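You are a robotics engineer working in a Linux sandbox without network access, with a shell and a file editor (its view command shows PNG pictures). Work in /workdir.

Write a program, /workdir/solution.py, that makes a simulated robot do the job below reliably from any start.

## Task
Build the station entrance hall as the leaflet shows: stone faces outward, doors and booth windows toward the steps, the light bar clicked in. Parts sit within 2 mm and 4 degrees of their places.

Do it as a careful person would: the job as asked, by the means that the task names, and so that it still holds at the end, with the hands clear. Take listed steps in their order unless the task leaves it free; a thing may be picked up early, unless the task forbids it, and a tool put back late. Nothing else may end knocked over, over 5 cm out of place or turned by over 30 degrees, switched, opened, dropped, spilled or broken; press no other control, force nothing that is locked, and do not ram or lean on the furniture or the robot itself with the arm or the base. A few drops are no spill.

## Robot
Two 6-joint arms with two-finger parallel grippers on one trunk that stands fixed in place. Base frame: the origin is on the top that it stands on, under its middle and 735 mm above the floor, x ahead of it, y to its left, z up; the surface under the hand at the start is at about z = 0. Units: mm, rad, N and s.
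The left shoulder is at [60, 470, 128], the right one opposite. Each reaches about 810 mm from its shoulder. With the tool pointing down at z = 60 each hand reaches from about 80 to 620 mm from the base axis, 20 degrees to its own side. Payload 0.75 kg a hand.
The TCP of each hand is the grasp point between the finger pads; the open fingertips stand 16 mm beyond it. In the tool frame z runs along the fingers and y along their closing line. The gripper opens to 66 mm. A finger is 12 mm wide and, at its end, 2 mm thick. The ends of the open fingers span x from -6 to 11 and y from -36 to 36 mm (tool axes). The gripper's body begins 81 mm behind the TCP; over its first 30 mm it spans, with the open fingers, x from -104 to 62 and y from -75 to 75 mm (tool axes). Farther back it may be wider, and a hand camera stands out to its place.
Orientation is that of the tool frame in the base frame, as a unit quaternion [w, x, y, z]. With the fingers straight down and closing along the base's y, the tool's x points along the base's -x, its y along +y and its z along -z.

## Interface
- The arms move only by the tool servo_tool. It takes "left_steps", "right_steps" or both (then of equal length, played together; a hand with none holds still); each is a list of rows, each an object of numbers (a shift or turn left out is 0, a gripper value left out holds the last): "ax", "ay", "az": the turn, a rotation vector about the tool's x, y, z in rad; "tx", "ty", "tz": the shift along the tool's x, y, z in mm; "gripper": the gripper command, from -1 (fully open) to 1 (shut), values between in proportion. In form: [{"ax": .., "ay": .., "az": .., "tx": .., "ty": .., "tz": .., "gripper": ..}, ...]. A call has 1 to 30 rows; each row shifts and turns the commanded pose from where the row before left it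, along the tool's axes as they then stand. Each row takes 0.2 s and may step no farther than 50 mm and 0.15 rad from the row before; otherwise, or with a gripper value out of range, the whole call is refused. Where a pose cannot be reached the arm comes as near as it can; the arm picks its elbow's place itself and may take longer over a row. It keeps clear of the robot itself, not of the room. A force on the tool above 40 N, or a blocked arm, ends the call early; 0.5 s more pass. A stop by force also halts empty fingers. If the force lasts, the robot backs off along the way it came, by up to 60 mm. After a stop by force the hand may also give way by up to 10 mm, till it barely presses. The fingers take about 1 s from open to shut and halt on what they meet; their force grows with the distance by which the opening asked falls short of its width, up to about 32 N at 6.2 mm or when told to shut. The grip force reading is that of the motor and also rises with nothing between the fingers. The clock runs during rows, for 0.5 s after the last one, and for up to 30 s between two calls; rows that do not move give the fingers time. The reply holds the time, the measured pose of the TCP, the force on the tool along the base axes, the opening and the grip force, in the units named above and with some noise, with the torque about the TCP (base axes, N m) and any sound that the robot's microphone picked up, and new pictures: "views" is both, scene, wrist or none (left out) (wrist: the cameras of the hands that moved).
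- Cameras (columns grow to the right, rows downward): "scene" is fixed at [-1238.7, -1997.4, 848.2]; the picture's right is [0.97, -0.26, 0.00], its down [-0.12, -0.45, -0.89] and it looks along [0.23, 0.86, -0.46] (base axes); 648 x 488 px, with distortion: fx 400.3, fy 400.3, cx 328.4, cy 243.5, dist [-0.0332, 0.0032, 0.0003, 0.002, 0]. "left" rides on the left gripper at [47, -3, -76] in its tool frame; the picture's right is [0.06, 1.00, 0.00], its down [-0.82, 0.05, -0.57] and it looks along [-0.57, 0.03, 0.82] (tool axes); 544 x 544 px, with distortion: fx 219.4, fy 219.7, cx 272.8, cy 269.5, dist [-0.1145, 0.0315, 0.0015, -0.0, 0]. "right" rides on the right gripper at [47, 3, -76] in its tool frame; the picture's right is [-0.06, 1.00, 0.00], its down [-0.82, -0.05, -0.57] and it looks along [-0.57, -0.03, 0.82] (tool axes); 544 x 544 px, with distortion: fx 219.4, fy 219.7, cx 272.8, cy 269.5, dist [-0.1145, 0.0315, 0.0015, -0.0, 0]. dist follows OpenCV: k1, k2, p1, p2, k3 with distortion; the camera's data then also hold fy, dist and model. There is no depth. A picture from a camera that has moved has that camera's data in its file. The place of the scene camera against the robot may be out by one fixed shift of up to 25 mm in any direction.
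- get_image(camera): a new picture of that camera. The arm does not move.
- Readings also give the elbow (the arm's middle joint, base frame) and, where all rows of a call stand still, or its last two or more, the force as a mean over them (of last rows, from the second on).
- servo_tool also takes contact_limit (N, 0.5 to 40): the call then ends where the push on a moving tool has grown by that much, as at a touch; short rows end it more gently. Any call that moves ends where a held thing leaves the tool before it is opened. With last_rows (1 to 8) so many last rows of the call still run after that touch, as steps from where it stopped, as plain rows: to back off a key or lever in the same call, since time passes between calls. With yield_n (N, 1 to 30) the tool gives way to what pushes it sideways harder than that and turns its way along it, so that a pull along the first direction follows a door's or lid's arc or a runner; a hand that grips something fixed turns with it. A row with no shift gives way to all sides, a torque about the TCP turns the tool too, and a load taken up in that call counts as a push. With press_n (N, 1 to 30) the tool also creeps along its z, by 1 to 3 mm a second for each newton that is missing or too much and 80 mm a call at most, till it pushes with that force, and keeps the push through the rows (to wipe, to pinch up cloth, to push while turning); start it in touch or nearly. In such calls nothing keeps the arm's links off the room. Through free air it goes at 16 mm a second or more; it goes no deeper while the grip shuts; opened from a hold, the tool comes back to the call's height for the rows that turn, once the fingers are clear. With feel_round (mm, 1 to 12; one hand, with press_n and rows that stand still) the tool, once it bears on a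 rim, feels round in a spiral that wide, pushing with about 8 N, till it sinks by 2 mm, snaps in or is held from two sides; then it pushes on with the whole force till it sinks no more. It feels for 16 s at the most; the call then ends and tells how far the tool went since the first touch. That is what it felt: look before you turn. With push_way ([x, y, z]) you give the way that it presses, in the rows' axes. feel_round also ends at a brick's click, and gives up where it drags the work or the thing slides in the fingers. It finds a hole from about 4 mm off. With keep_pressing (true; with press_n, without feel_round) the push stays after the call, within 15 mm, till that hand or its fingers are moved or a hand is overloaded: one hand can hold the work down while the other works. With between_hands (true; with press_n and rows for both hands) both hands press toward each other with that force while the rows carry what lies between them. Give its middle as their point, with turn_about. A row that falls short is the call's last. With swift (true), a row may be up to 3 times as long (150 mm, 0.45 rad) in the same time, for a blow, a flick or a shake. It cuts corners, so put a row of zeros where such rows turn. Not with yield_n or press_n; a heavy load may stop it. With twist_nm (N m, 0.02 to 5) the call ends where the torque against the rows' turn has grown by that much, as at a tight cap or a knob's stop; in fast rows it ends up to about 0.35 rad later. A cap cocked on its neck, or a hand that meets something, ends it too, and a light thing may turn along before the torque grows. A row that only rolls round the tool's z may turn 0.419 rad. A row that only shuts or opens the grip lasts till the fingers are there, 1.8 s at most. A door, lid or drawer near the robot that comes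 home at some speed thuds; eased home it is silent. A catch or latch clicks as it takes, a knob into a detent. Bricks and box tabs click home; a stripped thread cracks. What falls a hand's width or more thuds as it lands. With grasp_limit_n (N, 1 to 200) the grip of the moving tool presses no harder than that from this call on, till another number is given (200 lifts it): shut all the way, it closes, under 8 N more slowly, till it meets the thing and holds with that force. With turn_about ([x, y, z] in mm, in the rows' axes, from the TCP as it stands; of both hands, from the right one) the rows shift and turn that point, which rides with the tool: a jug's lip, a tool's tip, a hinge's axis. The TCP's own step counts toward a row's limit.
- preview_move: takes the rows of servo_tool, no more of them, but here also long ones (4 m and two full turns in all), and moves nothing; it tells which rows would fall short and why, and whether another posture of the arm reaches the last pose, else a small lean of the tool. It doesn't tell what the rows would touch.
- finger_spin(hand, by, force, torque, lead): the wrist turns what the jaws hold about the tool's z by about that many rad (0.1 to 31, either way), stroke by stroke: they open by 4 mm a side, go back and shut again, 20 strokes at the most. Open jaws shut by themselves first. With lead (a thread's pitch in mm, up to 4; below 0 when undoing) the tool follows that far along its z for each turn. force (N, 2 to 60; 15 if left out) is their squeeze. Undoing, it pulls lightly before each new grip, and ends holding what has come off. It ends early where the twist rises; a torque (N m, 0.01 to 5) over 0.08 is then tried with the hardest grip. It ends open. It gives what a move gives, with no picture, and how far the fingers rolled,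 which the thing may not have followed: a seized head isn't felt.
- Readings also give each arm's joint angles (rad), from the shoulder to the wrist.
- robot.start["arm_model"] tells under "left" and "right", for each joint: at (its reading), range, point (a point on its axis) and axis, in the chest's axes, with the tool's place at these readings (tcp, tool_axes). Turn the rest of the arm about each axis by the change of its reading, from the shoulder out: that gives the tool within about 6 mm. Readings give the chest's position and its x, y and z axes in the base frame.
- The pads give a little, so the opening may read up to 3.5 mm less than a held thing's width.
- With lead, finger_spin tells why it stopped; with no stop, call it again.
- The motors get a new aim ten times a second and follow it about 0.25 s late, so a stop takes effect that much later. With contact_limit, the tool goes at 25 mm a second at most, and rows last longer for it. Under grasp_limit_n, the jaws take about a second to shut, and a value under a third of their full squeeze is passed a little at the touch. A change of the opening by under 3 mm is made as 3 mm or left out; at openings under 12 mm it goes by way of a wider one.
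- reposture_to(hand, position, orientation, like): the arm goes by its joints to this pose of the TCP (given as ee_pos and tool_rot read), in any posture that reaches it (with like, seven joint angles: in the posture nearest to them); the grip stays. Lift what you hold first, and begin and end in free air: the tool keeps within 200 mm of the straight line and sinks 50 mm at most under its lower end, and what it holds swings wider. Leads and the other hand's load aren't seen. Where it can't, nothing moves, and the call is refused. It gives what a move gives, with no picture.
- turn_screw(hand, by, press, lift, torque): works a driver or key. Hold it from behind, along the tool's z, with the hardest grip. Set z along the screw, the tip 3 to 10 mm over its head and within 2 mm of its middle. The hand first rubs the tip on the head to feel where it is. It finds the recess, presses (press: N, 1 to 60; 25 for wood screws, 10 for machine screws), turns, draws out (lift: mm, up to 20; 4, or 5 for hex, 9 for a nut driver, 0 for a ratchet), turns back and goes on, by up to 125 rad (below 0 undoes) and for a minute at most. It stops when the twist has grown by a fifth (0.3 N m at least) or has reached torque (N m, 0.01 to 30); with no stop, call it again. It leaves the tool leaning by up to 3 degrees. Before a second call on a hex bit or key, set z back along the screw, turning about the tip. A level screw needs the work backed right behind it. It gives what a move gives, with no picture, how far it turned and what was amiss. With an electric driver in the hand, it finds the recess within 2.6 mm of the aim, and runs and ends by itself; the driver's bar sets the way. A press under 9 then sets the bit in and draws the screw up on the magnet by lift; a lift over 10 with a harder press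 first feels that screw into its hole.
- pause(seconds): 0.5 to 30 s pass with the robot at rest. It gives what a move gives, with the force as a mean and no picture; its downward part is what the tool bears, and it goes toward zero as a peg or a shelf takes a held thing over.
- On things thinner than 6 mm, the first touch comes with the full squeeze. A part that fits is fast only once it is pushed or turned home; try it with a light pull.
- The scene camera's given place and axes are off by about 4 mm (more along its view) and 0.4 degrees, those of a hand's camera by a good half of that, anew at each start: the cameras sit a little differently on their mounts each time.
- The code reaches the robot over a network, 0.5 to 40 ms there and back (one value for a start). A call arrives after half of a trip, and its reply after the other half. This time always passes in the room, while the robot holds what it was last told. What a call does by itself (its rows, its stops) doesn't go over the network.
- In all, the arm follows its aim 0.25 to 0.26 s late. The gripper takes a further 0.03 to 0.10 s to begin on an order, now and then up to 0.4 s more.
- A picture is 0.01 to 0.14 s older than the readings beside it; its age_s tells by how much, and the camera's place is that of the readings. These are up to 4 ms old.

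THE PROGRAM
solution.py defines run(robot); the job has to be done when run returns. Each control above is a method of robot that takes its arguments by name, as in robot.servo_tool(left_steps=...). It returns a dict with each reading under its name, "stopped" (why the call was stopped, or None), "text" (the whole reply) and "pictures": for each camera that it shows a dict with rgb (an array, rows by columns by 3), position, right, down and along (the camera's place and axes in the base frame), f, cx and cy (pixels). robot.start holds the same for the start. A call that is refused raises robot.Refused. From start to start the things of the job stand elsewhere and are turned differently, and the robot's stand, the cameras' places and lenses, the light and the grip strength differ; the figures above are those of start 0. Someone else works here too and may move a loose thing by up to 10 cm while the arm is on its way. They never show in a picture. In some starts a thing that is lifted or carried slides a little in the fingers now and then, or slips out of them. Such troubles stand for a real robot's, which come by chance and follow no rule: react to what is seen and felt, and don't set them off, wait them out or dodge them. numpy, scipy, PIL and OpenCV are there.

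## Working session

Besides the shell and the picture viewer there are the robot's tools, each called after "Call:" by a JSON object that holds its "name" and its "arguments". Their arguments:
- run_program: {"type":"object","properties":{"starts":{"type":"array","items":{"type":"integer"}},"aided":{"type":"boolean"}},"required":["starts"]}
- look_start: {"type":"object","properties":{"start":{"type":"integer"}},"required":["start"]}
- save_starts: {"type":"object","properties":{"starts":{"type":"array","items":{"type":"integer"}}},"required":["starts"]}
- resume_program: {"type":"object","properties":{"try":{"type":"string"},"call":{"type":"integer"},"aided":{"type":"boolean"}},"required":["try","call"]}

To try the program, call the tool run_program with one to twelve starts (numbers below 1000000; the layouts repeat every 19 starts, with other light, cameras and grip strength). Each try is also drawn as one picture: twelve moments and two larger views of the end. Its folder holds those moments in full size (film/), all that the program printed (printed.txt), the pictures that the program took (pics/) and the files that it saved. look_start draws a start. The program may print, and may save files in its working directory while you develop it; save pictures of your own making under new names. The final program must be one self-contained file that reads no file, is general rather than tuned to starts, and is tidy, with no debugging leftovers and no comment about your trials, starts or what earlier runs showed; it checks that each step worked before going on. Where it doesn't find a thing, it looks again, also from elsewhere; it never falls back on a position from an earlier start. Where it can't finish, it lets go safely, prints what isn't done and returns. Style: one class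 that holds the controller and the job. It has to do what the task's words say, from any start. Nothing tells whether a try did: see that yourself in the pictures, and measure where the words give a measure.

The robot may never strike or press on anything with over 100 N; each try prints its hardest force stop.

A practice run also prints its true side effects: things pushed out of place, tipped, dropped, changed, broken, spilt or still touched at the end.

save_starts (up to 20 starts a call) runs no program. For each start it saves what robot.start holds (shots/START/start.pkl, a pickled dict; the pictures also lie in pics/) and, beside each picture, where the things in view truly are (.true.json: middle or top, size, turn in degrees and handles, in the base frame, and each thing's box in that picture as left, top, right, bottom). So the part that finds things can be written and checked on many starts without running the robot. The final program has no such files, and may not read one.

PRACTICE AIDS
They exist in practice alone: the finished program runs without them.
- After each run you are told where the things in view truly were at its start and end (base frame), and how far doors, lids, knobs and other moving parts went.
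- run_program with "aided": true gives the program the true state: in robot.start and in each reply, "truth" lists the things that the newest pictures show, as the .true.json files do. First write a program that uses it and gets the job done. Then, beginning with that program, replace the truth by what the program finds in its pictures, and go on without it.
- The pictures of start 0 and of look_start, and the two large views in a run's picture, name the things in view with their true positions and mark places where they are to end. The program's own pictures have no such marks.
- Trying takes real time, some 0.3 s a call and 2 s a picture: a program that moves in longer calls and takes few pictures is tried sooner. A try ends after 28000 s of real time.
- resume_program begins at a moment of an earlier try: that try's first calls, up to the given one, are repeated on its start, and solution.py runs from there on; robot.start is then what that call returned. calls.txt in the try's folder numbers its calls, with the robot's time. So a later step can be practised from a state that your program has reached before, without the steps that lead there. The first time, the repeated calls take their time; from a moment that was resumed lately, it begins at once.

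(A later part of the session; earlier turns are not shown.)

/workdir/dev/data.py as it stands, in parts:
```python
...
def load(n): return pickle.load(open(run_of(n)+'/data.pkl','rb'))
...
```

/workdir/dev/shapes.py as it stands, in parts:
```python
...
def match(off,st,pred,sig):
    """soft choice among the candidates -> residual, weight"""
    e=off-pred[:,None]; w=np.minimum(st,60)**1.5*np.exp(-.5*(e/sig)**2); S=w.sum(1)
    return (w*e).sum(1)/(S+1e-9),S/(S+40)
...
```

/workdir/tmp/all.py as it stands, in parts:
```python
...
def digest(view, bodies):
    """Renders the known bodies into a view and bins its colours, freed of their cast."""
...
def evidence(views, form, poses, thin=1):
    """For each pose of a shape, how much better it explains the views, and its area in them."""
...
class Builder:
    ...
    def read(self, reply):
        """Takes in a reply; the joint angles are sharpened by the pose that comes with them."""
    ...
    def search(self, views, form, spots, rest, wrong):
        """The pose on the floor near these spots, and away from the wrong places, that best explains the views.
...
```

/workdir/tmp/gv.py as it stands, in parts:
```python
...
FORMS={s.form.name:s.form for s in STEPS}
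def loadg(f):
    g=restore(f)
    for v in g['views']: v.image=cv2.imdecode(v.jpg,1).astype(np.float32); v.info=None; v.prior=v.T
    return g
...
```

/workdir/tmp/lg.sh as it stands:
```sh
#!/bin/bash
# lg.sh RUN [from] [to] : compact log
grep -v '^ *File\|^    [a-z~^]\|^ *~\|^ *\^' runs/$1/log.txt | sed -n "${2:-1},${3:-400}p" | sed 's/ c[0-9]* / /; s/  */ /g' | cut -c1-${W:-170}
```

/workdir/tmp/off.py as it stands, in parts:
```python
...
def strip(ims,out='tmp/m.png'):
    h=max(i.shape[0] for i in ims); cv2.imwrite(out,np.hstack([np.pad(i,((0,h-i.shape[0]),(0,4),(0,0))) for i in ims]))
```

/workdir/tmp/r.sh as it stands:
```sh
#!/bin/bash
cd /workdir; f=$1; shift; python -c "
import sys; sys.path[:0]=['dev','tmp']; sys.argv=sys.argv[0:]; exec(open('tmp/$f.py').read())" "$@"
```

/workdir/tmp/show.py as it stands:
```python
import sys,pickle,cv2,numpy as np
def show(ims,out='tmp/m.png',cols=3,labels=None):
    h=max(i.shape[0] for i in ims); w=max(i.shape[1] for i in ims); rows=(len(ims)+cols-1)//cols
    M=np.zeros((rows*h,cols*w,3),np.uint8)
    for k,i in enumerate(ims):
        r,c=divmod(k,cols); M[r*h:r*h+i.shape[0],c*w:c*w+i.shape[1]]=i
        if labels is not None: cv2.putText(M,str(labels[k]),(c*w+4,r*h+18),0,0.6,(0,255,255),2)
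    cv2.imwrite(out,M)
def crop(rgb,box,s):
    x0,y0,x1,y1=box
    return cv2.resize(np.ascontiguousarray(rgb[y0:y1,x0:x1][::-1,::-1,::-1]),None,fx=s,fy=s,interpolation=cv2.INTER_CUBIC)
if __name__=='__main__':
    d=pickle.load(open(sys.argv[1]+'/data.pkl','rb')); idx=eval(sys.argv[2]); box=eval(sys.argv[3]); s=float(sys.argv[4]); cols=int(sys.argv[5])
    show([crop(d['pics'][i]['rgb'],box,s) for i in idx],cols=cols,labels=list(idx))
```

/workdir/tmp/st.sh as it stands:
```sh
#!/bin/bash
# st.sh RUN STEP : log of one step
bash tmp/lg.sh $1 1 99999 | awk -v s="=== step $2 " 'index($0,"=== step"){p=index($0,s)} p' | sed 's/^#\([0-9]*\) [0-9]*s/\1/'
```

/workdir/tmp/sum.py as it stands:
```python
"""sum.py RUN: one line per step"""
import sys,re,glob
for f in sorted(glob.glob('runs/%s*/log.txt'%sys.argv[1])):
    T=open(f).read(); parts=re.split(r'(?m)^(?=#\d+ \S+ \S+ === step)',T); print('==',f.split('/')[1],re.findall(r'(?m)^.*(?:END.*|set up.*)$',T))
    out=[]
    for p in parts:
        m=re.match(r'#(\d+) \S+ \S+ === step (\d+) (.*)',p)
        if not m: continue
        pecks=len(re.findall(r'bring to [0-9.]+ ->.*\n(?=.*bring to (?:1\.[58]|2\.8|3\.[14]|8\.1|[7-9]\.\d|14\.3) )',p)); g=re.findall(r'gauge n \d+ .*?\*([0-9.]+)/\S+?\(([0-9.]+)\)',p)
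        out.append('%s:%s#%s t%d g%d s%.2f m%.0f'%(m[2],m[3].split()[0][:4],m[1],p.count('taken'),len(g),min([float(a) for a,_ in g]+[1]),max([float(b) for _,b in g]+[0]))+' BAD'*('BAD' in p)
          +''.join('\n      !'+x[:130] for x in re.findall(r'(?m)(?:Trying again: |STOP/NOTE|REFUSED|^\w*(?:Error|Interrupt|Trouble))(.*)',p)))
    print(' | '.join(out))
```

View /workdir/tmp/m.png

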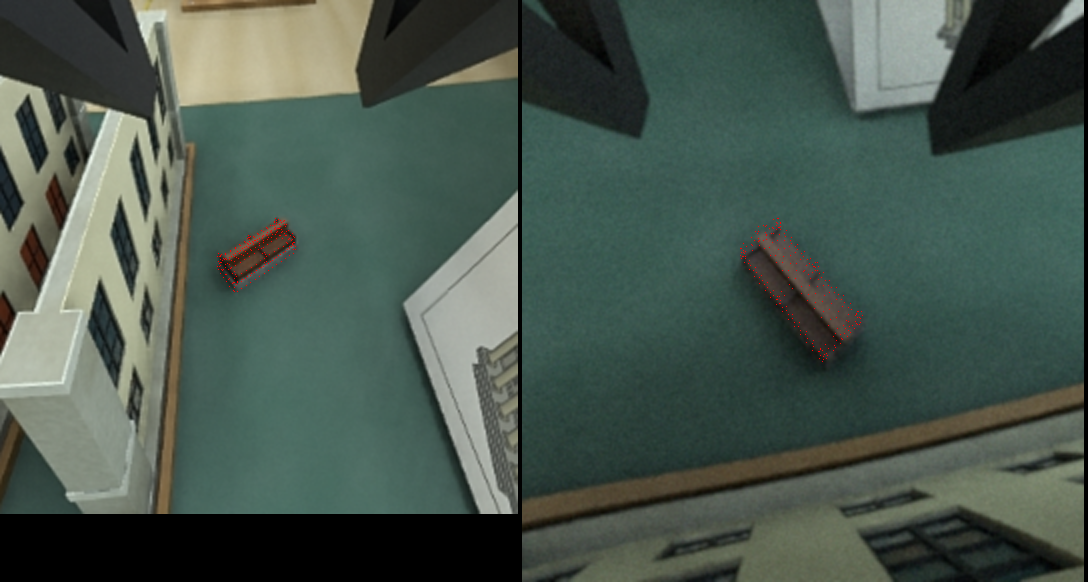

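```bash
cd /workdir && cat > tmp/t3.py <<'EOF'
import re,glob,collections,numpy as np
D=collections.defaultdict(list)
for f in sorted(glob.glob('runs/03[01]*/log.txt')):
    L=open(f).read().split('\n'); ins=None
    for i,l in enumerate(L):
        m=re.search(r'inspect (.*) merit (\S+) share (\S+)',l)
        if m: ins=(m[1],float(m[3]))
        m=re.search(r' take (\w+) (.*) point',l)
        if m and 'refine' in L[i+1]:
            r=[re.search(r'share (\S+) n (\d+) \[(.*)\|(.*)\]',x) for x in L[i+1:i+3]]
            v=[(float(x[1]),int(x[2]),np.linalg.norm(np.array(x[3].split(),float)),np.linalg.norm(np.array(x[4].split(),float))) if x else (0,0,0,0) for x in r]
            D[m[2]].append((f.split('/')[1][2:].replace('_start','.'),*v[0],*v[1]))
for k,v in D.items():
    a=np.array([x[1:] for x in v]); print('%-13s n%d share min %.2f p10 %.2f med %.2f | 2nd min %.2f med %.2f | move med %.1f p90 %.1f'%(k,len(v),a[:,0].min(),*np.percentile(a[:,0],(10,50)),a[:,4].min(),np.median(a[:,4]),*np.percentile(a[:,2],(50,90))),[(x[0],round(x[3],1),x[1]) for x in v if x[3]>3])
EOF
python tmp/t3.py; bash tmp/st.sh 031_start12 13 | cut -c1-190 | head -30
```

```text
bench         n33 share min 0.50 p10 0.55 med 0.67 | 2nd min 0.41 med 0.59 | move med 0.8 p90 1.2 []
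booth         n16 share min 0.69 p10 0.72 med 0.85 | 2nd min 0.62 med 0.77 | move med 0.5 p90 0.9 []
window wall   n13 share min 0.76 p10 0.76 med 0.85 | 2nd min 0.75 med 0.82 | move med 1.5 p90 2.5 []
side wall     n26 share min 0.68 p10 0.72 med 0.84 | 2nd min 0.62 med 0.74 | move med 0.7 p90 1.1 []
door wall     n13 share min 0.76 p10 0.80 med 0.86 | 2nd min 0.73 med 0.81 | move med 1.5 p90 1.9 []
column        n80 share min 0.44 p10 0.74 med 0.81 | 2nd min 0.47 med 0.64 | move med 1.2 p90 2.1 []
ceiling frame n14 share min 0.59 p10 0.74 med 0.78 | 2nd min 0.57 med 0.78 | move med 0.4 p90 0.9 [('1.12', np.float64(5.6), 0.59)]
light bar     n18 share min 0.10 p10 0.89 med 0.91 | 2nd min 0.00 med 0.90 | move med 1.1 p90 3.1 [('0.0', np.float64(4.0), 0.92), ('1.14', np.float64(5.3), 0.1)]
roof          n9 share min 0.88 p10 0.89 med 0.90 | 2nd min 0.85 med 0.89 | move med 0.5 p90 0.7 []
turret        n12 share min 0.64 p10 0.66 med 0.72 | 2nd min 0.50 med 0.70 | move med 1.0 p90 2.6 []
dome          n10 share min 0.48 p10 0.54 med 0.64 | 2nd min 0.36 med 0.58 | move med 0.5 p90 1.2 []
658 === step 13 ceiling frame
668 inspect ceiling frame merit 1.04 share 0.84 at (275.0 -435.2 20.5) yaw -90.1 tilt 0.0 truth [ 275. -435. 20.] -90 0
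668 take right ceiling frame point [ 0 -14 12] axis [-0. -1. -0.] cost 0.0 tool z [ 0. 0. -1.] x [-0.04 -1. 0. ]
672 refine share 0.59 n 399 [5.5 -0.9 0.2 | 0.0 0.0 -1.6]
674 refine share 0.57 n 440 [-0.2 -0.2 -0.4 | 0.0 0.0 0.0]
677 taken opening 15.4 [0.6 -0.0 -0.5 | 0.0 0.1 0.0]
681 watch from [ 71. 256. 86.] 2
683 gauge n 511 *0.55/1.1(1.0) 0.55/1.2(1.7) 0.29/1.6(20.5) change [0.1 0.2 0.7 | 0.1 -0.1 0.2] cams 0.3/0.64 0.6/0.70
 at (351.4 -198.2 152.8) yaw -89.6 tilt 0.6 truth [ 352. -252. 153.] -90 1 BAD goal [-0.6 1.7 25.8 | -0.6 0.2 0.4]
684 bring to 12.0 -> [0.3 0.2 12.6 | -0.2 -0.1 -0.0] F [ 0.6 0.9 -0.2]
685 bring to 10.0 -> [0.1 -0.3 10.4 | -0.2 -0.1 -0.1] F [0. 1.8 0.5]
687 gauge n 516 *0.56/0.8(1.2) 0.56/0.8(1.2) 0.34/1.7(21.8) change [-0.1 0.8 0.0 | 0.0 -0.1 0.3] cams 0.4/0.52 0.6/0.71
 at (352.2 -199.4 136.8) yaw -90.0 tilt 0.3 truth [ 352. -255. 137.] -90 0 BAD goal [0.2 0.6 9.8 | -0.3 -0.2 0.0]
688 bring to 4.5 -> [0.1 -0.0 5.9 | 0.1 -0.2 0.0] F [1.7 1.8 7.4]
689 bring to 9.0 -> [-1.5 -2.0 7.6 | -0.2 0.6 0.2] F [-1.4 -0.5 -2.5]
690 bring to 4.5 -> [1.5 0.5 5.1 | 0.3 -0.2 0.2] F [2. 1.1 9.4]
691 bring to 9.0 -> [-0.9 -2.1 6.0 | -0.6 0.2 0.2] F [ 0.4 0.2 -3.2]
692 bring to 10.0 -> [-0.6 1.1 10.9 | 0.2 0.3 -0.2] F [ 0. -0.3 -3.2]
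694 gauge n 508 *0.56/0.8(2.6) 0.56/0.8(2.6) 0.19/1.7(19.1) change [-0.4 -0.5 0.1 | -0.5 1.5 0.1] cams 0.7/0.60 1.3/0.71
 at (351.6 -199.3 137.7) yaw -90.5 tilt 1.8 truth [ 351. -254. 137.] -91 2 BAD goal [-0.8 0.7 10.7 | -0.2 1.8 -0.5]
695 bring to 4.5 -> [1.1 -0.2 6.8 | 0.1 -0.5 -0.0] F [2.5 3.2 2.5]
696 bring to 2.8 -> [0.8 1.4 6.5 | 0.6 -0.4 -0.1] F [ 1. -0.8 8.1]
697 bring to 9.0 -> [-0.7 -1.9 8.4 | -0.3 0.0 -0.0] F [ 0.5 -1.3 -3.3]
698 bring to 4.5 -> [-0.1 1.6 6.3 | 0.7 -0.3 0.2] F [0. 0.2 6.7]
699 bring to 9.0 -> [-1.3 -1.1 8.2 | 0.1 -0.2 0.1] F [ 1. -0.7 -3.2]
700 bring to 10.0 -> [0.8 -0.2 9.5 | -0.2 -0.0 0.1] F [-3.1 -2.7 -1.7]
702 gauge n 508 *0.56/0.8(3.4) 0.56/0.8(3.4) 0.25/1.6(18.7) change [-0.2 0.3 -0.5 | -0.5 1.8 -0.2] cams 0.2/0.52 0.6/0.71
 at (352.6 -199.7 136.6) yaw -90.1 tilt 0.8 truth [ 352. -255. 137.] -90 1 BAD goal [0.6 0.1 9.6 | -0.8 0.3 -0.1]
703 bring to 4.5 -> [-0.0 0.4 6.8 | 0.3 -0.0 -0.1] F [2.6 2.5 2.1]
704 bring to 2.8 -> [1.6 1.3 6.5 | 0.5 -0.4 -0.1] F [ 1.6 1.5 10.8]
```

```bash
cd /workdir && cat tmp/gv.py && cat > tmp/t2.py <<'EOF'
from gv import *
import collections
D=collections.defaultdict(list)
for run in sorted(glob.glob('runs/031_start*')):
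    F=sorted(glob.glob(run+'/g/*take*'))
    last=-9
    for f in F:
        n=int(os.path.basename(f)[:4])
        if n-last<=3: continue
        last=n
        if 'column' in f and n%3: continue
        d=loadg(f); V=d['views']; form=FORMS[d['name']]
        for v in V: digest(v,d['others'])
        g,a=evidence(V,form,d['T'][None]); D[d['name']].append((round(float(g[0]/a[0]),1),run[14:],n))
for k,v in D.items(): v.sort(); print(k,len(v),v[:4],v[len(v)//2][0])
EOF
timeout 500 bash tmp/r.sh t2
```

```text
"""gv.py scale cols file[:view[:pad]]... -> raw crops around the part"""
import sys; sys.path[:0]=['dev','tmp']
from harness import *
from show import show
FORMS={s.form.name:s.form for s in STEPS}
def loadg(f):
    g=restore(f)
    for v in g['views']: v.image=cv2.imdecode(v.jpg,1).astype(np.float32); v.info=None; v.prior=v.T
    return g
def cropof(v,T,form,s,pad=8,gain=1.25,box=None):
    u=project(v.lens,carry(inverse(v.T)@T,form.box if box is None else box)); x0,y0,x1,y1=np.clip(np.r_[u.min(0)-pad,u.max(0)+pad],0,544).astype(int)
    s=min(s,900/max(x1-x0,y1-y0))
    return cv2.resize(np.clip(v.image[y0:y1,x0:x1][::-1,::-1,::-1]*gain,0,255).astype(np.uint8),None,fx=s,fy=s,interpolation=cv2.INTER_CUBIC)
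def strip(ims,out='tmp/m.png'):
    h=max(i.shape[0] for i in ims); cv2.imwrite(out,np.hstack([np.pad(i,((0,h-i.shape[0]),(0,4),(0,0))) for i in ims]))
if __name__=='__main__':
    ims=[]
    for a in sys.argv[2:]:
        f,k=a.split(':'); g=loadg(glob.glob('runs/%s*/g/%s*'%tuple(f.split('/')))[0]); ims.append(cropof(g['views'][int(k)],g['T'],FORMS[g['name']],float(sys.argv[1])))
    strip(ims)
light bar 16 [(-0.4, '14', 71), (0.1, '12', 851), (3.3, '3', 667), (3.7, '10', 782)] 4.1
bench 25 [(0.3, '10', 163), (1.1, '3', 134), (1.1, '9', 110), (1.2, '16', 102)] 2.3
turret 11 [(-0.6, '8', 877), (-0.4, '3', 761), (0.5, '14', 822), (1.6, '8', 852)] 1.9
dome 9 [(2.7, '17', 1021), (2.8, '10', 92), (2.8, '8', 919), (3.0, '14', 82)] 3.0
booth 12 [(-1.8, '9', 176), (0.9, '9', 152), (1.5, '17', 294), (1.7, '9', 215)] 2.3
window wall 9 [(2.1, '12', 280), (2.2, '10', 276), (2.5, '2', 230), (2.6, '16', 254)] 2.7
side wall 18 [(1.5, '10', 352), (1.6, '9', 330), (1.9, '16', 328), (2.0, '16', 292)] 3.3
door wall 9 [(1.9, '8', 381), (2.1, '10', 395), (2.7, '2', 368), (2.8, '16', 371)] 2.9
ceiling frame 10 [(1.0, '12', 801), (2.0, '12', 672), (4.0, '10', 730), (4.1, '9', 625)] 4.2
roof 8 [(3.1, '3', 717), (3.2, '10', 832), (3.2, '14', 765), (3.2, '2', 748)] 3.2
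column 17 [(1.5, '12', 627), (1.8, '12', 438), (2.6, '3', 582), (2.7, '16', 453)] 2.9
```

```bash
cd /workdir && python tmp/sum.py 031_start10 | cut -c1-1500; grep -h "gauge n" runs/031_start*/log.txt | python -c "
import sys,re
for l in sys.stdin:
    m=re.search(r'\*([0-9.]+)/\S+?\(([0-9.]+)\)',l)
    if float(m[2])>6: print(l.strip()[:170])
" | head -30
```

```text
== 031_start10 ['#55 100s c48 set up; missing []', '#968 1404s c360 END wall 2317 rss 314 MB']
99:way#55 t2 g2 s0.66 m1 | 0:benc#106 t1 g4 s0.77 m1 | 1:benc#151 t1 g5 s0.63 m1 | 2:boot#200 t1 g7 s0.72 m1 | 3:wind#268 t1 g4 s0.78 m4 | 4:side#307 t1 g4 s0.74 m1 | 5:side#345 t1 g5 s0.68 m1 | 6:door#387 t1 g11 s0.54 m20 BAD | 7:colu#468 t1 g4 s0.62 m1 | 8:colu#506 t1 g4 s0.56 m2 | 9:colu#543 t1 g4 s0.56 m2 | 10:colu#580 t1 g6 s0.54 m1 | 11:colu#634 t1 g5 s0.52 m1 | 12:colu#680 t1 g4 s0.78 m1 | 13:ceil#716 t1 g8 s0.80 m7 | 14:ligh#769 t1 g6 s0.88 m1
      ! None | heard: snap | 15:roof#819 t1 g5 s0.87 m3 | 16:turr#864 t1 g7 s0.71 m1 | 17:dome#912 t1 g4 s0.76 m1 | 98:fina#956 t0 g0 s1.00 m0
#407 600s c140   gauge n 235 0.50/-0.5(1.6) 0.56/-0.4(6.3) *0.54/0.3(19.8) change [-0.6 -2.7 -18.1 | -1.1 0.8 -0.1] cams 0.4/0.78 0.4/0.78
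#411 604s c142   gauge n 209 0.43/0.2(1.4) *0.58/0.6(6.8) 0.45/1.0(23.0) change [-2.4 -0.2 -5.7 | -0.6 1.3 -0.1] cams 0.3/0.75 0.4/0.78
#741 1065s c254   gauge n 516 0.32/2.0(5.8) *0.80/2.2(6.8) 0.50/3.2(10.5) change [0.1 -0.3 -6.1 | -0.3 0.2 -0.1] cams 0.3/0.63 0.4/0.64
#262 454s c140   gauge n 228 0.56/0.6(2.1) *0.78/0.9(7.0) 0.72/0.9(10.3) change [-1.6 0.8 -6.6 | -0.1 1.1 -0.0] cams 0.5/0.80 0.4/0.79
#413 592s c156   gauge n 81 0.54/1.2(6.9) 0.67/1.2(7.5) *0.67/1.4(7.3) change [7.2 -1.0 -4.9 | -0.6 -4.3 0.1] cams 0.4/0.76 0.6/0.77
```

```bash
cd /workdir && bash tmp/st.sh 031_start10 6 | cut -c1-170 | head -50; python - <<'EOF'
import pickle
L=pickle.load(open('/workdir/runs/031_start10/calls.pkl','rb'))
for n,k,kw,r in L:
    if 394<=n<=407 and 'right_ee_pos' in r: print(n,k,kw,r['right_ee_pos'],r['right_grip_width'],r['right_gripper_force'],[ (t['centre'],t['tilt']) for t in r.get('truth') or [] if 'door' in t['name']])
EOF
```

```text
387 === step 6 door wall
390 take right door wall point [ 0 0 84] axis [0. 1. 0.] cost 0.1 tool z [ 0.01 0.17 -0.98] x [0.03 0.98 0.17]
395 refine share 0.89 n 137 [-1.1 -0.6 0.8 | 0.0 0.0 0.0]
397 refine share 0.84 n 139 [0.5 0.4 0.5 | 0.0 0.0 0.0]
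401 taken opening 4.8 [0.2 -0.0 -2.3 | 0.0 -0.1 0.0]
405 watch from [-93. 213. 173.] 2
407 gauge n 235 0.50/-0.5(1.6) 0.56/-0.4(6.3) *0.54/0.3(19.8) change [-0.6 -2.7 -18.1 | -1.1 0.8 -0.1] cams 0.4/0.78 0.4/0.78
 at (329.4 -201.2 77.5) yaw -90.7 tilt 0.5 truth [ 329. -199. 71.] -91 0 BAD goal [-8.7 -0.6 11.5 | 0.4 0.3 -0.7]
408 bring to 11.0 -> [-9.4 -0.7 11.5 | 0.3 0.4 -0.5] F [-1.2 -2.2 4.9]
409 bring to 9.0 -> [3.9 -1.2 10.6 | 0.5 -0.6 -0.0] F [-1.9 -3.6 8.3]
411 gauge n 209 0.43/0.2(1.4) *0.58/0.6(6.8) 0.45/1.0(23.0) change [-2.4 -0.2 -5.7 | -0.6 1.3 -0.1] cams 0.3/0.75 0.4/0.78
 at (340.2 -201.2 70.6) yaw -90.1 tilt 0.1 truth [ 335. -200. 71.] -90 6 BAD goal [2.4 -1.4 4.7 | -0.1 0.0 -0.1]
412 bring to 3.5 -> [0.3 -0.5 4.5 | 0.3 -0.4 -0.1] F [ 3. -0.8 5.8]
413 bring to 8.0 -> [-3.1 -1.5 4.9 | -0.3 0.2 -0.1] F [-1.6 -4. 3.8]
414 bring to 3.5 -> [1.5 -0.1 4.7 | 0.4 -0.2 -0.1] F [ 0.6 -2.6 12.3]
415 bring to 8.0 -> [-4.3 -0.8 5.0 | -0.3 0.3 0.4] F [ 1. 0.8 -2.7]
416 bring to 9.0 -> [-1.8 0.2 9.1 | -0.1 0.2 0.3] F [-0.5 0. -3. ]
418 gauge n 236 0.70/0.7(2.4) *0.74/0.9(5.3) 0.65/0.9(5.4) change [-5.2 0.7 0.1 | 0.2 3.1 0.0] cams 0.4/0.75 0.4/0.81
 at (335.0 -199.4 74.8) yaw -89.5 tilt 2.0 truth [ 335. -198. 75.] -89 2 goal [-4.6 0.8 8.8 | 0.0 2.0 0.5]
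419 bring to 3.5 -> [-0.7 0.9 3.5 | 0.3 -0.2 0.0] F [3.7 1. 0.8]
420 bring to 1.8 -> [-0.3 1.0 2.3 | 0.2 -0.1 0.0] F [-2.5 -2.7 3.2]
421 bring to 0.0 -> [2.1 1.8 2.1 | 0.4 -0.4 -0.2] F [-1.1 -1. 9.4]
423 press False (-0.5 0.0 -0.1)F10 (-0.9 -0.2 0.1)F-1
425 gauge n 204 0.71/0.7(3.5) 0.78/1.1(4.6) *0.79/1.2(5.1) change [-5.1 2.4 -0.1 | 1.3 2.8 0.0] cams 0.3/0.75 0.2/0.81
 at (338.3 -197.7 68.3) yaw -90.1 tilt 1.6 truth [ 338. -197. 69.] -90 2 goal [1.1 3.5 2.3 | 1.4 -0.6 -0.1]
426 bring to 8.0 -> [-0.4 2.9 6.1 | 1.1 -0.1 0.1] F [-0.1 0. -3.4]
427 bring to 9.0 -> [-0.5 0.8 7.7 | -0.1 0.0 0.1] F [-1.7 -1.7 -1.2]
429 gauge n 207 0.73/0.7(2.5) 0.78/0.8(4.0) *0.76/1.0(4.7) change [-4.6 0.4 -0.1 | 0.3 2.7 -0.0] cams 0.3/0.74 0.4/0.83
 at (337.7 -199.0 73.5) yaw -89.8 tilt 0.1 truth [ 337. -198. 74.] -90 0 goal [-0.0 1.1 7.5 | 0.1 -0.1 0.2]
430 bring to 3.5 -> [0.1 1.3 3.6 | 0.2 -0.2 0.1] F [ 1.1 -0.3 4. ]
431 bring to 1.8 -> [0.4 1.4 3.1 | 0.2 -0.3 0.1] F [-0.1 -1.6 4.3]
432 bring to 0.4 -> [0.4 1.6 1.9 | 0.2 -0.3 0.1] F [ 0.1 -1.3 6.9]
433 bring to 0.0 -> [2.3 1.8 2.0 | 0.4 -0.5 -0.1] F [-0.8 0.1 6.9]
435 press False (-0.4 0.0 0.0)F9 (-0.4 0.0 0.0)F-1
437 gauge n 199 0.70/0.8(3.3) *0.78/1.1(4.9) 0.78/1.1(5.6) change [-4.8 2.2 -0.1 | 1.2 2.8 0.1] cams 0.4/0.75 0.4/0.80
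 at (339.1 -197.5 68.4) yaw -90.0 tilt 1.5 truth [ 338. -196. 69.] -90 2 goal [1.7 3.7 2.4 | 1.4 -0.4 0.0]
438 bring to 8.0 -> [1.6 2.4 8.1 | 1.2 -0.5 0.1] F [-0.1 0.1 -1.1]
439 bring to 9.0 -> [-0.3 0.4 8.0 | 0.1 0.1 0.1] F [-2.6 -3.4 -1.6]
441 gauge n 221 0.70/0.7(2.2) 0.77/0.8(4.0) *0.78/1.2(5.4) change [-5.1 0.8 -0.2 | 0.4 3.0 -0.1] cams 0.3/0.77 0.4/0.81
 at (337.3 -199.4 73.7) yaw -90.0 tilt 0.5 truth [ 337. -198. 74.] -90 1 goal [-0.8 1.0 7.7 | 0.4 0.4 0.0]
442 bring to 3.5 -> [-1.2 0.5 4.6 | 0.3 -0.2 0.1] F [ 4.4 2.7 -0.2]
443 bring to 1.8 -> [-0.5 0.9 3.7 | 0.4 -0.3 0.1] F [ 0.7 -0.9 3.3]
444 bring to 0.4 -> [-0.9 0.4 2.1 | 0.3 -0.3 0.1] F [ 0.9 -0.2 6.3]
445 bring to 0.0 -> [1.0 0.4 2.3 | 0.2 -0.1 -0.1] F [-2.6 -1.5 1.7]
447 press False (-0.5 0.0 -0.1)F6 (-0.5 0.0 -0.1)F-2
449 gauge n 201 *0.74/0.9(3.6) 0.78/1.0(4.3) 0.58/0.9(16.8) change [-3.4 2.2 0.2 | 1.3 2.0 0.1] cams 0.3/0.75 0.4/0.80
 at (339.1 -198.9 68.4) yaw -89.9 tilt 1.7 truth [ 338. -198. 69.] -90 2 goal [2.1 2.3 2.5 | 1.4 -0.9 0.1]
450 bring to 8.0 -> [1.9 2.5 7.0 | 1.5 -0.9 -0.3] F [ 0.3 -0.6 -2.7]
451 bring to 9.0 -> [-1.3 0.7 7.8 | -0.2 0.2 0.3] F [-3.1 -2.2 -2.4]
453 gauge n 203 *0.74/0.8(2.3) 0.76/0.7(3.2) 0.72/0.8(4.9) change [-2.2 0.1 -0.0 | 0.1 1.2 -0.1] cams 0.4/0.75 0.4/0.83
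394 servo_tool {'right_steps': 18} [355.6, 31.7, 138.8] 19.2 0.0 [([350.0, 35.0, 59.0], 0)]
396 servo_tool {'right_steps': 4} [350.8, 29.2, 100.2] 19.2 0.0 [([350.0, 35.0, 59.0], 0)]
398 servo_tool {'right_steps': 2} [351.9, 29.7, 99.2] 19.2 0.1 [([350.0, 35.0, 59.0], 0)]
399 servo_tool {'right_steps': 2} [350.9, 30.8, 99.3] 19.2 0.1 [([350.0, 35.0, 59.0], 0)]
400 servo_tool {'right_steps': 1} [350.5, 30.4, 98.9] 4.6 33.0 [([350.0, 35.0, 59.0], 0)]
401 servo_tool {'right_steps': 3} [350.8, 29.3, 123.5] 4.8 32.2 [([350.0, 34.0, 60.0], 0)]
403 servo_tool {'right_steps': 22} [329.4, -206.2, 134.2] 4.3 33.1 [([329.0, -200.0, 71.0], 0)]
405 servo_tool {'left_steps': 22} [329.8, -206.0, 134.2] 4.3 33.2 [([329.0, -199.0, 71.0], 0)]
```

```bash
cd /workdir && for s in 9 8 10; do echo "== $s"; bash tmp/st.sh 031_start$s 98 | grep -E "frame|roof|turret|dome|bar" | cut -c1-120; done; python - <<'EOF'
import pickle,glob
for s in (2,8,9,10,12,14,17):
    L=pickle.load(open('/workdir/runs/031_start%d/calls.pkl'%s,'rb'))
    T=[r['truth'] for n,k,kw,r in L if r.get('truth')][-1]
    print(s,[(t['name'][:5],t['centre'],t['yaw'],t['tilt']) for t in T if any(k in t['name'] for k in ('plate','frame','roof','turret','dome'))])
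EOF
bash tmp/st.sh 031_start9 16 | cut -c1-170 | tail -14;  bash tmp/st.sh 031_start9 17 | cut -c1-170 | tail -14
```

```text
== 9
== 8
== 10
2 [('ceili', [352.0, -200.0, 127.0], -90.0, 0), ('gable', [352.0, -201.0, 155.0], -90.0, 0), ('clock', [352.0, -200.0, 193.0], -90.0, 0), ('dome', [352.0, -200.0, 223.0], 0.0, 0)]
8 [('ceili', [353.0, -200.0, 127.0], -90.0, 0), ('gable', [353.0, -200.0, 155.0], 90.0, 0), ('clock', [353.0, -200.0, 193.0], -90.0, 0), ('dome', [353.0, -200.0, 223.0], -52.0, 0)]
9 [('ceili', [353.0, -201.0, 127.0], -90.0, 0), ('gable', [353.0, -201.0, 155.0], -90.0, 0), ('clock', [353.0, -202.0, 193.0], -90.0, 0)]
10 [('ceili', [352.0, -201.0, 127.0], -90.0, 0), ('gable', [352.0, -201.0, 155.0], 90.0, 0), ('clock', [352.0, -201.0, 193.0], 180.0, 0), ('dome', [352.0, -201.0, 223.0], 84.0, 0)]
12 [('ceili', [352.0, -201.0, 127.0], -90.0, 0), ('gable', [352.0, -201.0, 155.0], -90.0, 0), ('clock', [351.0, -201.0, 193.0], -90.0, 0), ('dome', [351.0, -201.0, 223.0], 138.0, 0)]
14 [('ceili', [351.0, -301.0, 127.0], -90.0, 0), ('gable', [351.0, -300.0, 155.0], -90.0, 0), ('clock', [351.0, -301.0, 193.0], -180.0, 0), ('dome', [351.0, -301.0, 223.0], -46.0, 0)]
17 [('ceili', [352.0, -200.0, 127.0], -90.0, 0), ('gable', [352.0, -199.0, 155.0], -90.0, 0), ('clock', [352.0, -199.0, 193.0], 90.0, 0), ('dome', [352.0, -199.0, 223.0], 114.0, 0)]
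771 bring to 10.1 -> [-0.7 -1.4 8.5 | -0.0 0.4 -0.1] F [-2.3 -2.9 -0.8]
773 gauge n 111 *0.77/0.9(0.3) 0.76/0.9(0.4) 0.72/1.0(0.8) change [-0.3 0.1 0.2 | 0.1 0.6 0.0] cams 0.9/0.87 0.4/0.84
 at (351.2 -201.4 201.1) yaw -0.0 tilt 0.9 truth [ 351. -202. 201.] -90 0 goal [-1.2 -1.3 8.8 | 0.2 0.9 -0.0]
774 bring to 4.4 -> [0.8 -0.6 5.9 | 0.3 -0.3 0.2] F [2.8 1.4 0.5]
775 bring to 2.7 -> [0.5 0.3 1.9 | 0.6 0.0 0.1] F [-0.3 0. 2.1]
776 bring to -0.4 -> [1.0 -0.3 1.4 | 0.4 -0.1 -0.0] F [-0.5 0. 2.5]
778 press False (-0.4 0.0 -0.2)F10 (-0.3 0.1 -0.1)F1
780 gauge n 101 *0.79/1.1(0.3) 0.80/1.1(0.4) 0.78/1.1(0.5) change [0.3 -0.1 -0.1 | -0.1 -0.1 -0.0] cams 0.8/0.86 0.4/0.86
 at (352.9 -200.4 193.6) yaw -0.0 tilt 0.3 truth [ 353. -201. 193.] -90 1 goal [1.0 -0.4 1.3 | 0.1 -0.2 -0.0]
781 bring to 1.3 -> [-0.6 -0.2 1.3 | 0.2 0.1 -0.1] F [-1.6 -2.4 -1.4]
783 gauge n 101 *0.80/1.0(0.1) 0.80/1.0(0.1) 0.66/1.0(1.9) change [0.1 -0.0 0.1 | -0.1 -0.1 -0.0] cams 0.8/0.86 0.3/0.86
 at (351.6 -200.2 193.6) yaw -0.0 tilt 0.3 truth [ 351. -201. 193.] -90 0 goal [-0.4 -0.1 1.3 | 0.2 0.1 -0.0]
788 gauge n 113 *0.84/1.1(1.1) 0.84/1.1(1.3) 0.69/1.2(4.0) change [-0.4 0.2 1.1 | -0.0 0.1 -0.1] cams 1.0/0.87 0.4/0.86
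 at (352.2 -199.9 193.3) yaw -0.1 tilt 0.2 truth [ 352. -200. 193.] -90 0 goal [0.1 0.1 1.0 | 0.1 0.2 -0.1]
812 gauge n 20 *0.68/2.8(0.7) 0.68/2.9(1.8) 0.38/3.2(10.2) change [0.0 -0.0 0.6 | -0.0 -0.7 0.0] cams 0.5/0.90 0.5/0.88
 at (352.1 -198.0 249.7) yaw -0.2 tilt 0.2 goal [0.0 2.0 27.6 | -0.1 0.2 -0.2]
813 bring to 13.6 -> [0.8 2.6 11.2 | 0.1 0.4 -0.1] F [3.1 2.8 1.7]
814 bring to 11.1 -> [0.9 -0.2 10.1 | -0.0 0.5 0.0] F [2.8 3.5 1.6]
816 gauge n 21 *0.65/3.0(0.2) 0.64/3.1(0.8) 0.51/3.3(4.4) change [-0.0 -0.0 -0.0 | 0.0 -0.4 0.0] cams 0.5/0.88 0.6/0.88
 at (352.9 -200.1 232.3) yaw -0.0 tilt 0.2 goal [0.9 -0.1 10.2 | 0.0 0.2 -0.0]
817 bring to 5.6 -> [-0.1 -1.2 5.5 | 0.0 0.2 -0.0] F [3.1 2.5 0.4]
818 bring to 3.9 -> [0.1 -1.2 3.6 | 0.0 0.1 -0.1] F [2.8 2.7 1.2]
819 bring to 0.5 -> [1.6 -0.8 1.5 | -0.1 -0.3 -0.1] F [ 0.5 -0.9 5.3]
821 press False (0.7 0.0 -0.1)F10 (0.3 -0.1 0.0)F0
823 gauge n 18 *0.55/3.1(0.5) 0.56/3.1(0.7) 0.53/3.2(10.9) change [-0.2 0.1 -0.4 | -0.1 0.6 -0.0] cams 0.9/0.88 0.6/0.87
 at (353.3 -200.7 223.2) yaw -0.0 tilt 0.4 goal [1.2 -0.8 1.1 | -0.3 0.3 -0.1]
828 gauge n 33 *0.71/3.2(0.6) 0.74/3.2(1.3) 0.63/3.4(4.6) change [-0.5 -0.1 0.1 | 0.2 -0.2 -0.0] cams 0.7/0.89 0.5/0.87
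 at (352.4 -201.0 222.8) yaw -0.1 tilt 0.3 goal [0.4 -0.9 0.6 | 0.3 -0.0 -0.1]
```

```bash
cd /workdir && tail -5 runs/031_start9/log.txt | cut -c1-200; ls runs/031_start9/ runs/031_start9/g | grep -v "^ck_" | tail -22 | tr '\n' ' '; cat tmp/st.sh; python - <<'EOF'
import pickle,glob
for s in (2,8,9,10,12,14,17):
    L=pickle.load(open('/workdir/runs/031_start%d/calls.pkl'%s,'rb'))
    T=[(n,t['centre'],t['yaw']) for n,k,kw,r in L for t in r.get('truth') or [] if 'podium' in t['name']]
    ch=[T[0]]+[b for a,b in zip(T,T[1:]) if a[1:]!=b[1:]]
    print(s,len(ch),ch[:3],ch[-1])
EOF
```

```text
    light bar share 0.00 n 0 [0.0 0.0 0.0 | 0.0 0.0 0.0]
    roof share 0.89 n 126 [0.1 -0.2 -0.0 | 0.0 0.1 -0.2]
    turret share 0.85 n 38 [0.9 -1.8 0.3 | 0.0 0.0 -0.0]
    dome share 0.85 n 10 [0.3 -1.0 0.2 | 0.0 -0.0 0.0]
#845 1270s c304 END wall 2009 rss 279 MB
0702_gauge_lightbar.pkl 0715_take_roof.pkl 0717_take_roof.pkl 0728_gauge_roof.pkl 0732_gauge_roof.pkl 0739_gauge_roof.pkl 0744_gauge_roof.pkl 0757_take_turret.pkl 0759_take_turret.pkl 0769_gauge_turret.pkl 0773_gauge_turret.pkl 0780_gauge_turret.pkl 0783_gauge_turret.pkl 0788_gauge_turret.pkl 0801_take_dome.pkl 0803_take_dome.pkl 0812_gauge_dome.pkl 0816_gauge_dome.pkl 0823_gauge_dome.pkl 0828_gauge_dome.pkl 0837_final_dome.pkl 0843_final_dome.pkl #!/bin/bash
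# st.sh RUN STEP : log of one step
bash tmp/lg.sh $1 1 99999 | awk -v s="=== step $2 " 'index($0,"=== step"){p=index($0,s)} p' | sed 's/^#\([0-9]*\) [0-9]*s/\1/'
2 2 [(322, [343.0, -201.0, 15.0], -90.0), (507, [343.0, -200.0, 15.0], -90.0)] (507, [343.0, -200.0, 15.0], -90.0)
8 3 [(440, [343.0, -201.0, 15.0], -90.0), (757, [343.0, -200.0, 15.0], -90.0), (764, [343.0, -201.0, 15.0], -90.0)] (764, [343.0, -201.0, 15.0], -90.0)Traceback (most recent call last):
  File "<stdin>", line 5, in <module>
IndexError: list index out of range
```

```bash
cd /workdir && for s in 2 8 9 10 12 14 17; do echo "== $s"; grep -E "^    (ceiling frame|roof|turret|dome) share" runs/031_start$s/log.txt | awk '{printf "%s %s %s %s %s %s %s %s %s %s; ", $1,$(NF-9),$(NF-7),$(NF-6),$(NF-5),$(NF-4),"",$(NF-2),$(NF-1),$NF} NR%4==0{print ""}'; done; ls runs/031_start9 | grep -v ^ck_; python - <<'EOF'
import pickle,glob,collections
L=pickle.load(open('/workdir/runs/031_start9/calls.pkl','rb'))
T=[r['truth'] for n,k,kw,r in L if r.get('truth')][-1]
print([(t['name'],t['centre'],t['yaw'],t['tilt']) for t in T])
EOF
```

```text
== 2
ceiling 0.53 84 [-0.3 -0.1 -0.0  -0.1 -1.0 0.1]; roof 0.73 137 [-0.1 -1.1 -0.2  -0.1 0.1 -0.1]; turret 0.54 37 [1.2 0.2 0.2  -0.0 0.0 0.1]; dome 0.76 10 [0.6 0.3 0.1  -0.0 0.0 -0.0]; 
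ceiling 0.79 94 [-0.4 0.4 -0.1  0.0 -0.9 0.3]; roof 0.86 127 [0.4 0.1 -0.1  -0.1 -0.0 -0.2]; turret 0.73 37 [0.9 -1.2 0.3  0.0 0.0 0.0]; dome 0.75 10 [0.8 -0.6 0.2  0.0 0.0 -0.0]; 
== 8
ceiling 0.54 93 [0.4 -0.1 0.1  -0.3 -0.9 0.1]; roof 0.82 135 [0.8 0.7 -0.4  -0.2 0.0 -0.1]; turret 0.69 37 [1.7 1.3 0.3  -0.0 0.0 0.1]; dome 0.86 10 [0.6 1.0 0.2  -0.0 0.0 -0.0]; 
ceiling 0.80 91 [0.1 0.5 -0.1  -0.2 -0.5 0.2]; roof 0.84 125 [0.6 1.2 -0.3  0.2 -0.0 -0.1]; turret 0.71 38 [1.4 -0.5 0.2  0.0 0.0 0.0]; dome 0.79 10 [1.4 -0.1 0.2  0.0 0.0 -0.0]; 
== 9
ceiling 0.62 94 [0.1 -0.3 0.0  0.0 -0.4 0.1]; roof 0.85 137 [0.4 -0.9 -0.1  -0.1 -0.0 0.0]; turret 0.83 38 [1.6 -0.5 0.2  0.0 0.0 0.1]; dome 0.88 10 [0.5 -0.8 0.1  -0.0 0.0 0.0]; 
ceiling 0.85 94 [-0.0 0.1 -0.0  0.2 -0.2 0.1]; roof 0.89 126 [0.1 -0.2 -0.0  0.0 0.1 -0.2]; turret 0.85 38 [0.9 -1.8 0.3  0.0 0.0 -0.0]; dome 0.85 10 [0.3 -1.0 0.2  0.0 -0.0 0.0]; 
== 10
ceiling 0.64 92 [-0.2 -0.6 -0.1  0.2 -0.6 0.2]; roof 0.86 137 [-0.1 -0.8 -0.2  -0.1 -0.0 0.2]; turret 0.85 36 [1.2 -0.4 0.1  0.0 0.0 0.1]; dome 0.90 9 [0.7 -0.8 0.1  -0.0 0.0 -0.0]; 
ceiling 0.85 88 [-0.6 0.1 -0.0  0.4 -0.3 0.2]; roof 0.87 133 [-0.9 -0.4 -0.0  -0.0 0.0 -0.1]; turret 0.85 37 [0.2 -1.8 0.3  0.0 -0.0 0.0]; dome 0.84 10 [-0.1 -0.9 0.2  0.0 -0.0 -0.0]; 
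== 12
ceiling 0.63 92 [0.0 -0.2 -0.0  0.1 -0.4 -0.1]; roof 0.88 135 [0.0 -0.4 -0.2  -0.1 0.0 -0.2]; turret 0.84 37 [1.1 0.6 0.2  -0.0 0.0 0.1]; dome 0.87 10 [0.2 0.2 0.1  -0.0 0.0 -0.0]; 
ceiling 0.78 88 [-0.1 0.3 -0.0  0.1 -0.6 -0.0]; roof 0.81 128 [0.1 -0.3 -0.2  -0.1 -0.0 -0.5]; turret 0.72 38 [0.2 -1.4 0.2  0.0 -0.0 0.0]; dome 0.77 11 [0.1 -0.8 0.2  0.0 0.0 -0.0]; 
== 14
ceiling 0.45 77 [-0.3 -0.7 -0.2  0.6 -0.4 -0.2]; roof 0.70 151 [-0.9 -0.2 -0.8  -0.3 0.1 -0.0]; turret 0.63 37 [-0.0 0.2 0.0  0.0 0.0 0.1]; dome 0.83 10 [-0.1 0.3 0.0  -0.0 0.0 -0.0]; 
ceiling 0.72 70 [-0.3 0.0 -0.0  0.0 -0.1 0.0]; roof 0.73 85 [-0.8 0.2 -0.2  0.1 0.0 -0.1]; turret 0.73 34 [-0.4 -1.5 0.6  0.1 -0.0 0.1]; dome 0.74 8 [-1.0 -0.5 0.2  0.0 -0.0 -0.0]; 
== 17
ceiling 0.60 94 [-0.1 -0.1 0.0  0.1 -0.8 0.2]; roof 0.81 136 [-0.1 -0.3 -0.1  -0.1 0.1 -0.1]; turret 0.69 38 [0.9 0.5 0.2  0.0 0.0 0.1]; dome 0.84 10 [-0.2 0.4 0.0  -0.0 0.0 -0.0]; 
ceiling 0.81 87 [-0.4 0.4 -0.1  -0.1 -0.1 0.0]; roof 0.86 125 [0.1 1.0 0.0  0.0 -0.0 -0.2]; turret 0.74 38 [0.6 -0.5 0.2  0.0 -0.0 0.0]; dome 0.78 9 [0.4 -0.5 0.2  0.0 -0.0 -0.0]; 
all.py
calls.pkl
calls.txt
film
film.png
g
log.txt
o
pics
printed.txt
solution.py
[('window wall', [402.0, -201.0, 66.0], 90.0, 0), ('door wall', [338.0, -201.0, 66.0], -90.0, 0), ('short side wall', [370.0, -280.0, 66.0], 0.0, 0), ('double bench', [370.0, -157.0, 25.0], 91.0, 0), ('short side wall', [370.0, -121.0, 66.0], 180.0, 0), ('double bench', [369.0, -245.0, 25.0], 90.0, 0), ('ticket booth', [381.0, -201.0, 34.0], -90.0, 0), ('column', [304.0, -120.0, 69.0], -90.0, 0), ('column', [304.0, -152.0, 69.0], 90.0, 0), ('column', [303.0, -185.0, 69.0], -90.0, 0), ('column', [304.0, -216.0, 69.0], -90.0, 0), ('column', [304.0, -249.0, 69.0], -90.0, 0), ('column', [303.0, -280.0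, 69.0], -180.0, 0), ('ceiling frame', [353.0, -201.0, 127.0], -90.0, 0), ('gabled roof', [353.0, -201.0, 155.0], -90.0, 0), ('clock turret', [353.0, -202.0, 193.0], -90.0, 0)]
```

```bash
cd /workdir && cat > tmp/t3.py <<'EOF'
import re,glob,collections,numpy as np
np.set_printoptions(precision=2,suppress=True)
D=collections.defaultdict(list)
for f in sorted(glob.glob('runs/%s*/log.txt'%__import__('sys').argv[1])):
    T=open(f).read()
    for p in re.split(r'(?m)^(?=#\d+ \S+ \S+ === step)',T):
        m=re.match(r'#(\d+) \S+ \S+ === step (\d+) (.*)',p)
        g=re.findall(r'goal \[(.*)\|(.*)\]',p)
        if m and g and int(m[2])<50:
            x=np.array((g[-1][0]+g[-1][1]).split(),float)
            if abs(x[2])<3: D[int(m[2]),m[3]].append(x)
for k,v in sorted(D.items()): print(k,len(v),np.mean(v,0),np.std(v,0))
EOF
python tmp/t3.py 031; cat tmp/d.txt | head -0; grep -c . tmp/dA.txt tmp/dB.txt
```

```text
(0, 'bench') 10 [-0.29 -0.2  -0.05  0.    0.09  0.03] [0.31 0.09 0.28 0.13 0.18 0.21]
(1, 'bench') 9 [-0.3  -0.02 -0.07  0.    0.2   0.08] [0.22 0.12 0.24 0.15 0.34 0.19]
(2, 'booth') 9 [ 0.01  0.02  0.    0.07  0.04 -0.19] [0.09 0.23 0.2  0.18 0.12 0.22]
(3, 'window wall') 9 [-0.09  0.1   0.78 -0.08 -0.08 -0.1 ] [0.33 0.27 0.2  0.06 0.15 0.08]
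(4, 'side wall') 9 [ 0.03 -0.14  0.09 -0.19 -0.04 -0.19] [0.36 0.2  0.1  0.12 0.16 0.2 ]
(5, 'side wall') 9 [-0.21 -0.07  0.12  0.06  0.11  0.02] [0.19 0.19 0.1  0.11 0.1  0.17]
(6, 'door wall') 9 [ 0.1  -0.22  0.27 -0.1  -0.19 -0.08] [0.22 0.35 0.11 0.19 0.09 0.1 ]
(7, 'column') 9 [ 0.11 -0.02  0.11 -0.11 -0.1   0.02] [0.22 0.12 0.11 0.14 0.07 0.17]
(8, 'column') 9 [-0.04 -0.12  0.21 -0.11  0.12 -0.11] [0.19 0.15 0.14 0.16 0.49 0.22]
(9, 'column') 9 [-0.14 -0.01  0.27 -0.16  0.11  0.01] [0.21 0.11 0.05 0.19 0.36 0.09]
(10, 'column') 9 [-0.17 -0.06  0.26 -0.17 -0.03  0.  ] [0.23 0.12 0.12 0.21 0.09 0.08]
(11, 'column') 9 [-0.12  0.06  0.17 -0.18 -0.06 -0.01] [0.22 0.19 0.15 0.14 0.11 0.07]
(12, 'column') 9 [-0.12  0.01  0.26  0.01 -0.12  0.01] [0.15 0.1  0.08 0.22 0.09 0.07]
(13, 'ceiling frame') 9 [ 0.58  0.03  0.19 -0.02 -0.07  0.06] [0.39 0.43 0.09 0.1  0.07 0.11]
(14, 'light bar') 8 [ 0.16 -0.03  0.61  0.06  0.03 -0.06] [0.31 0.23 0.11 0.11 0.22 0.11]
(15, 'roof') 8 [ 0.12 -0.22 -0.26  0.06 -0.15 -0.01] [0.36 0.31 0.15 0.11 0.05 0.08]
(16, 'turret') 8 [-0.05  0.31  0.96  0.15  0.1   0.01] [0.21 0.24 0.12 0.11 0.13 0.24]
(17, 'dome') 7 [-0.11 -0.13  0.76  0.07 -0.11 -0.04] [0.58 0.57 0.13 0.19 0.14 0.09]
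tmp/dA.txt:316
tmp/dB.txt:310
```

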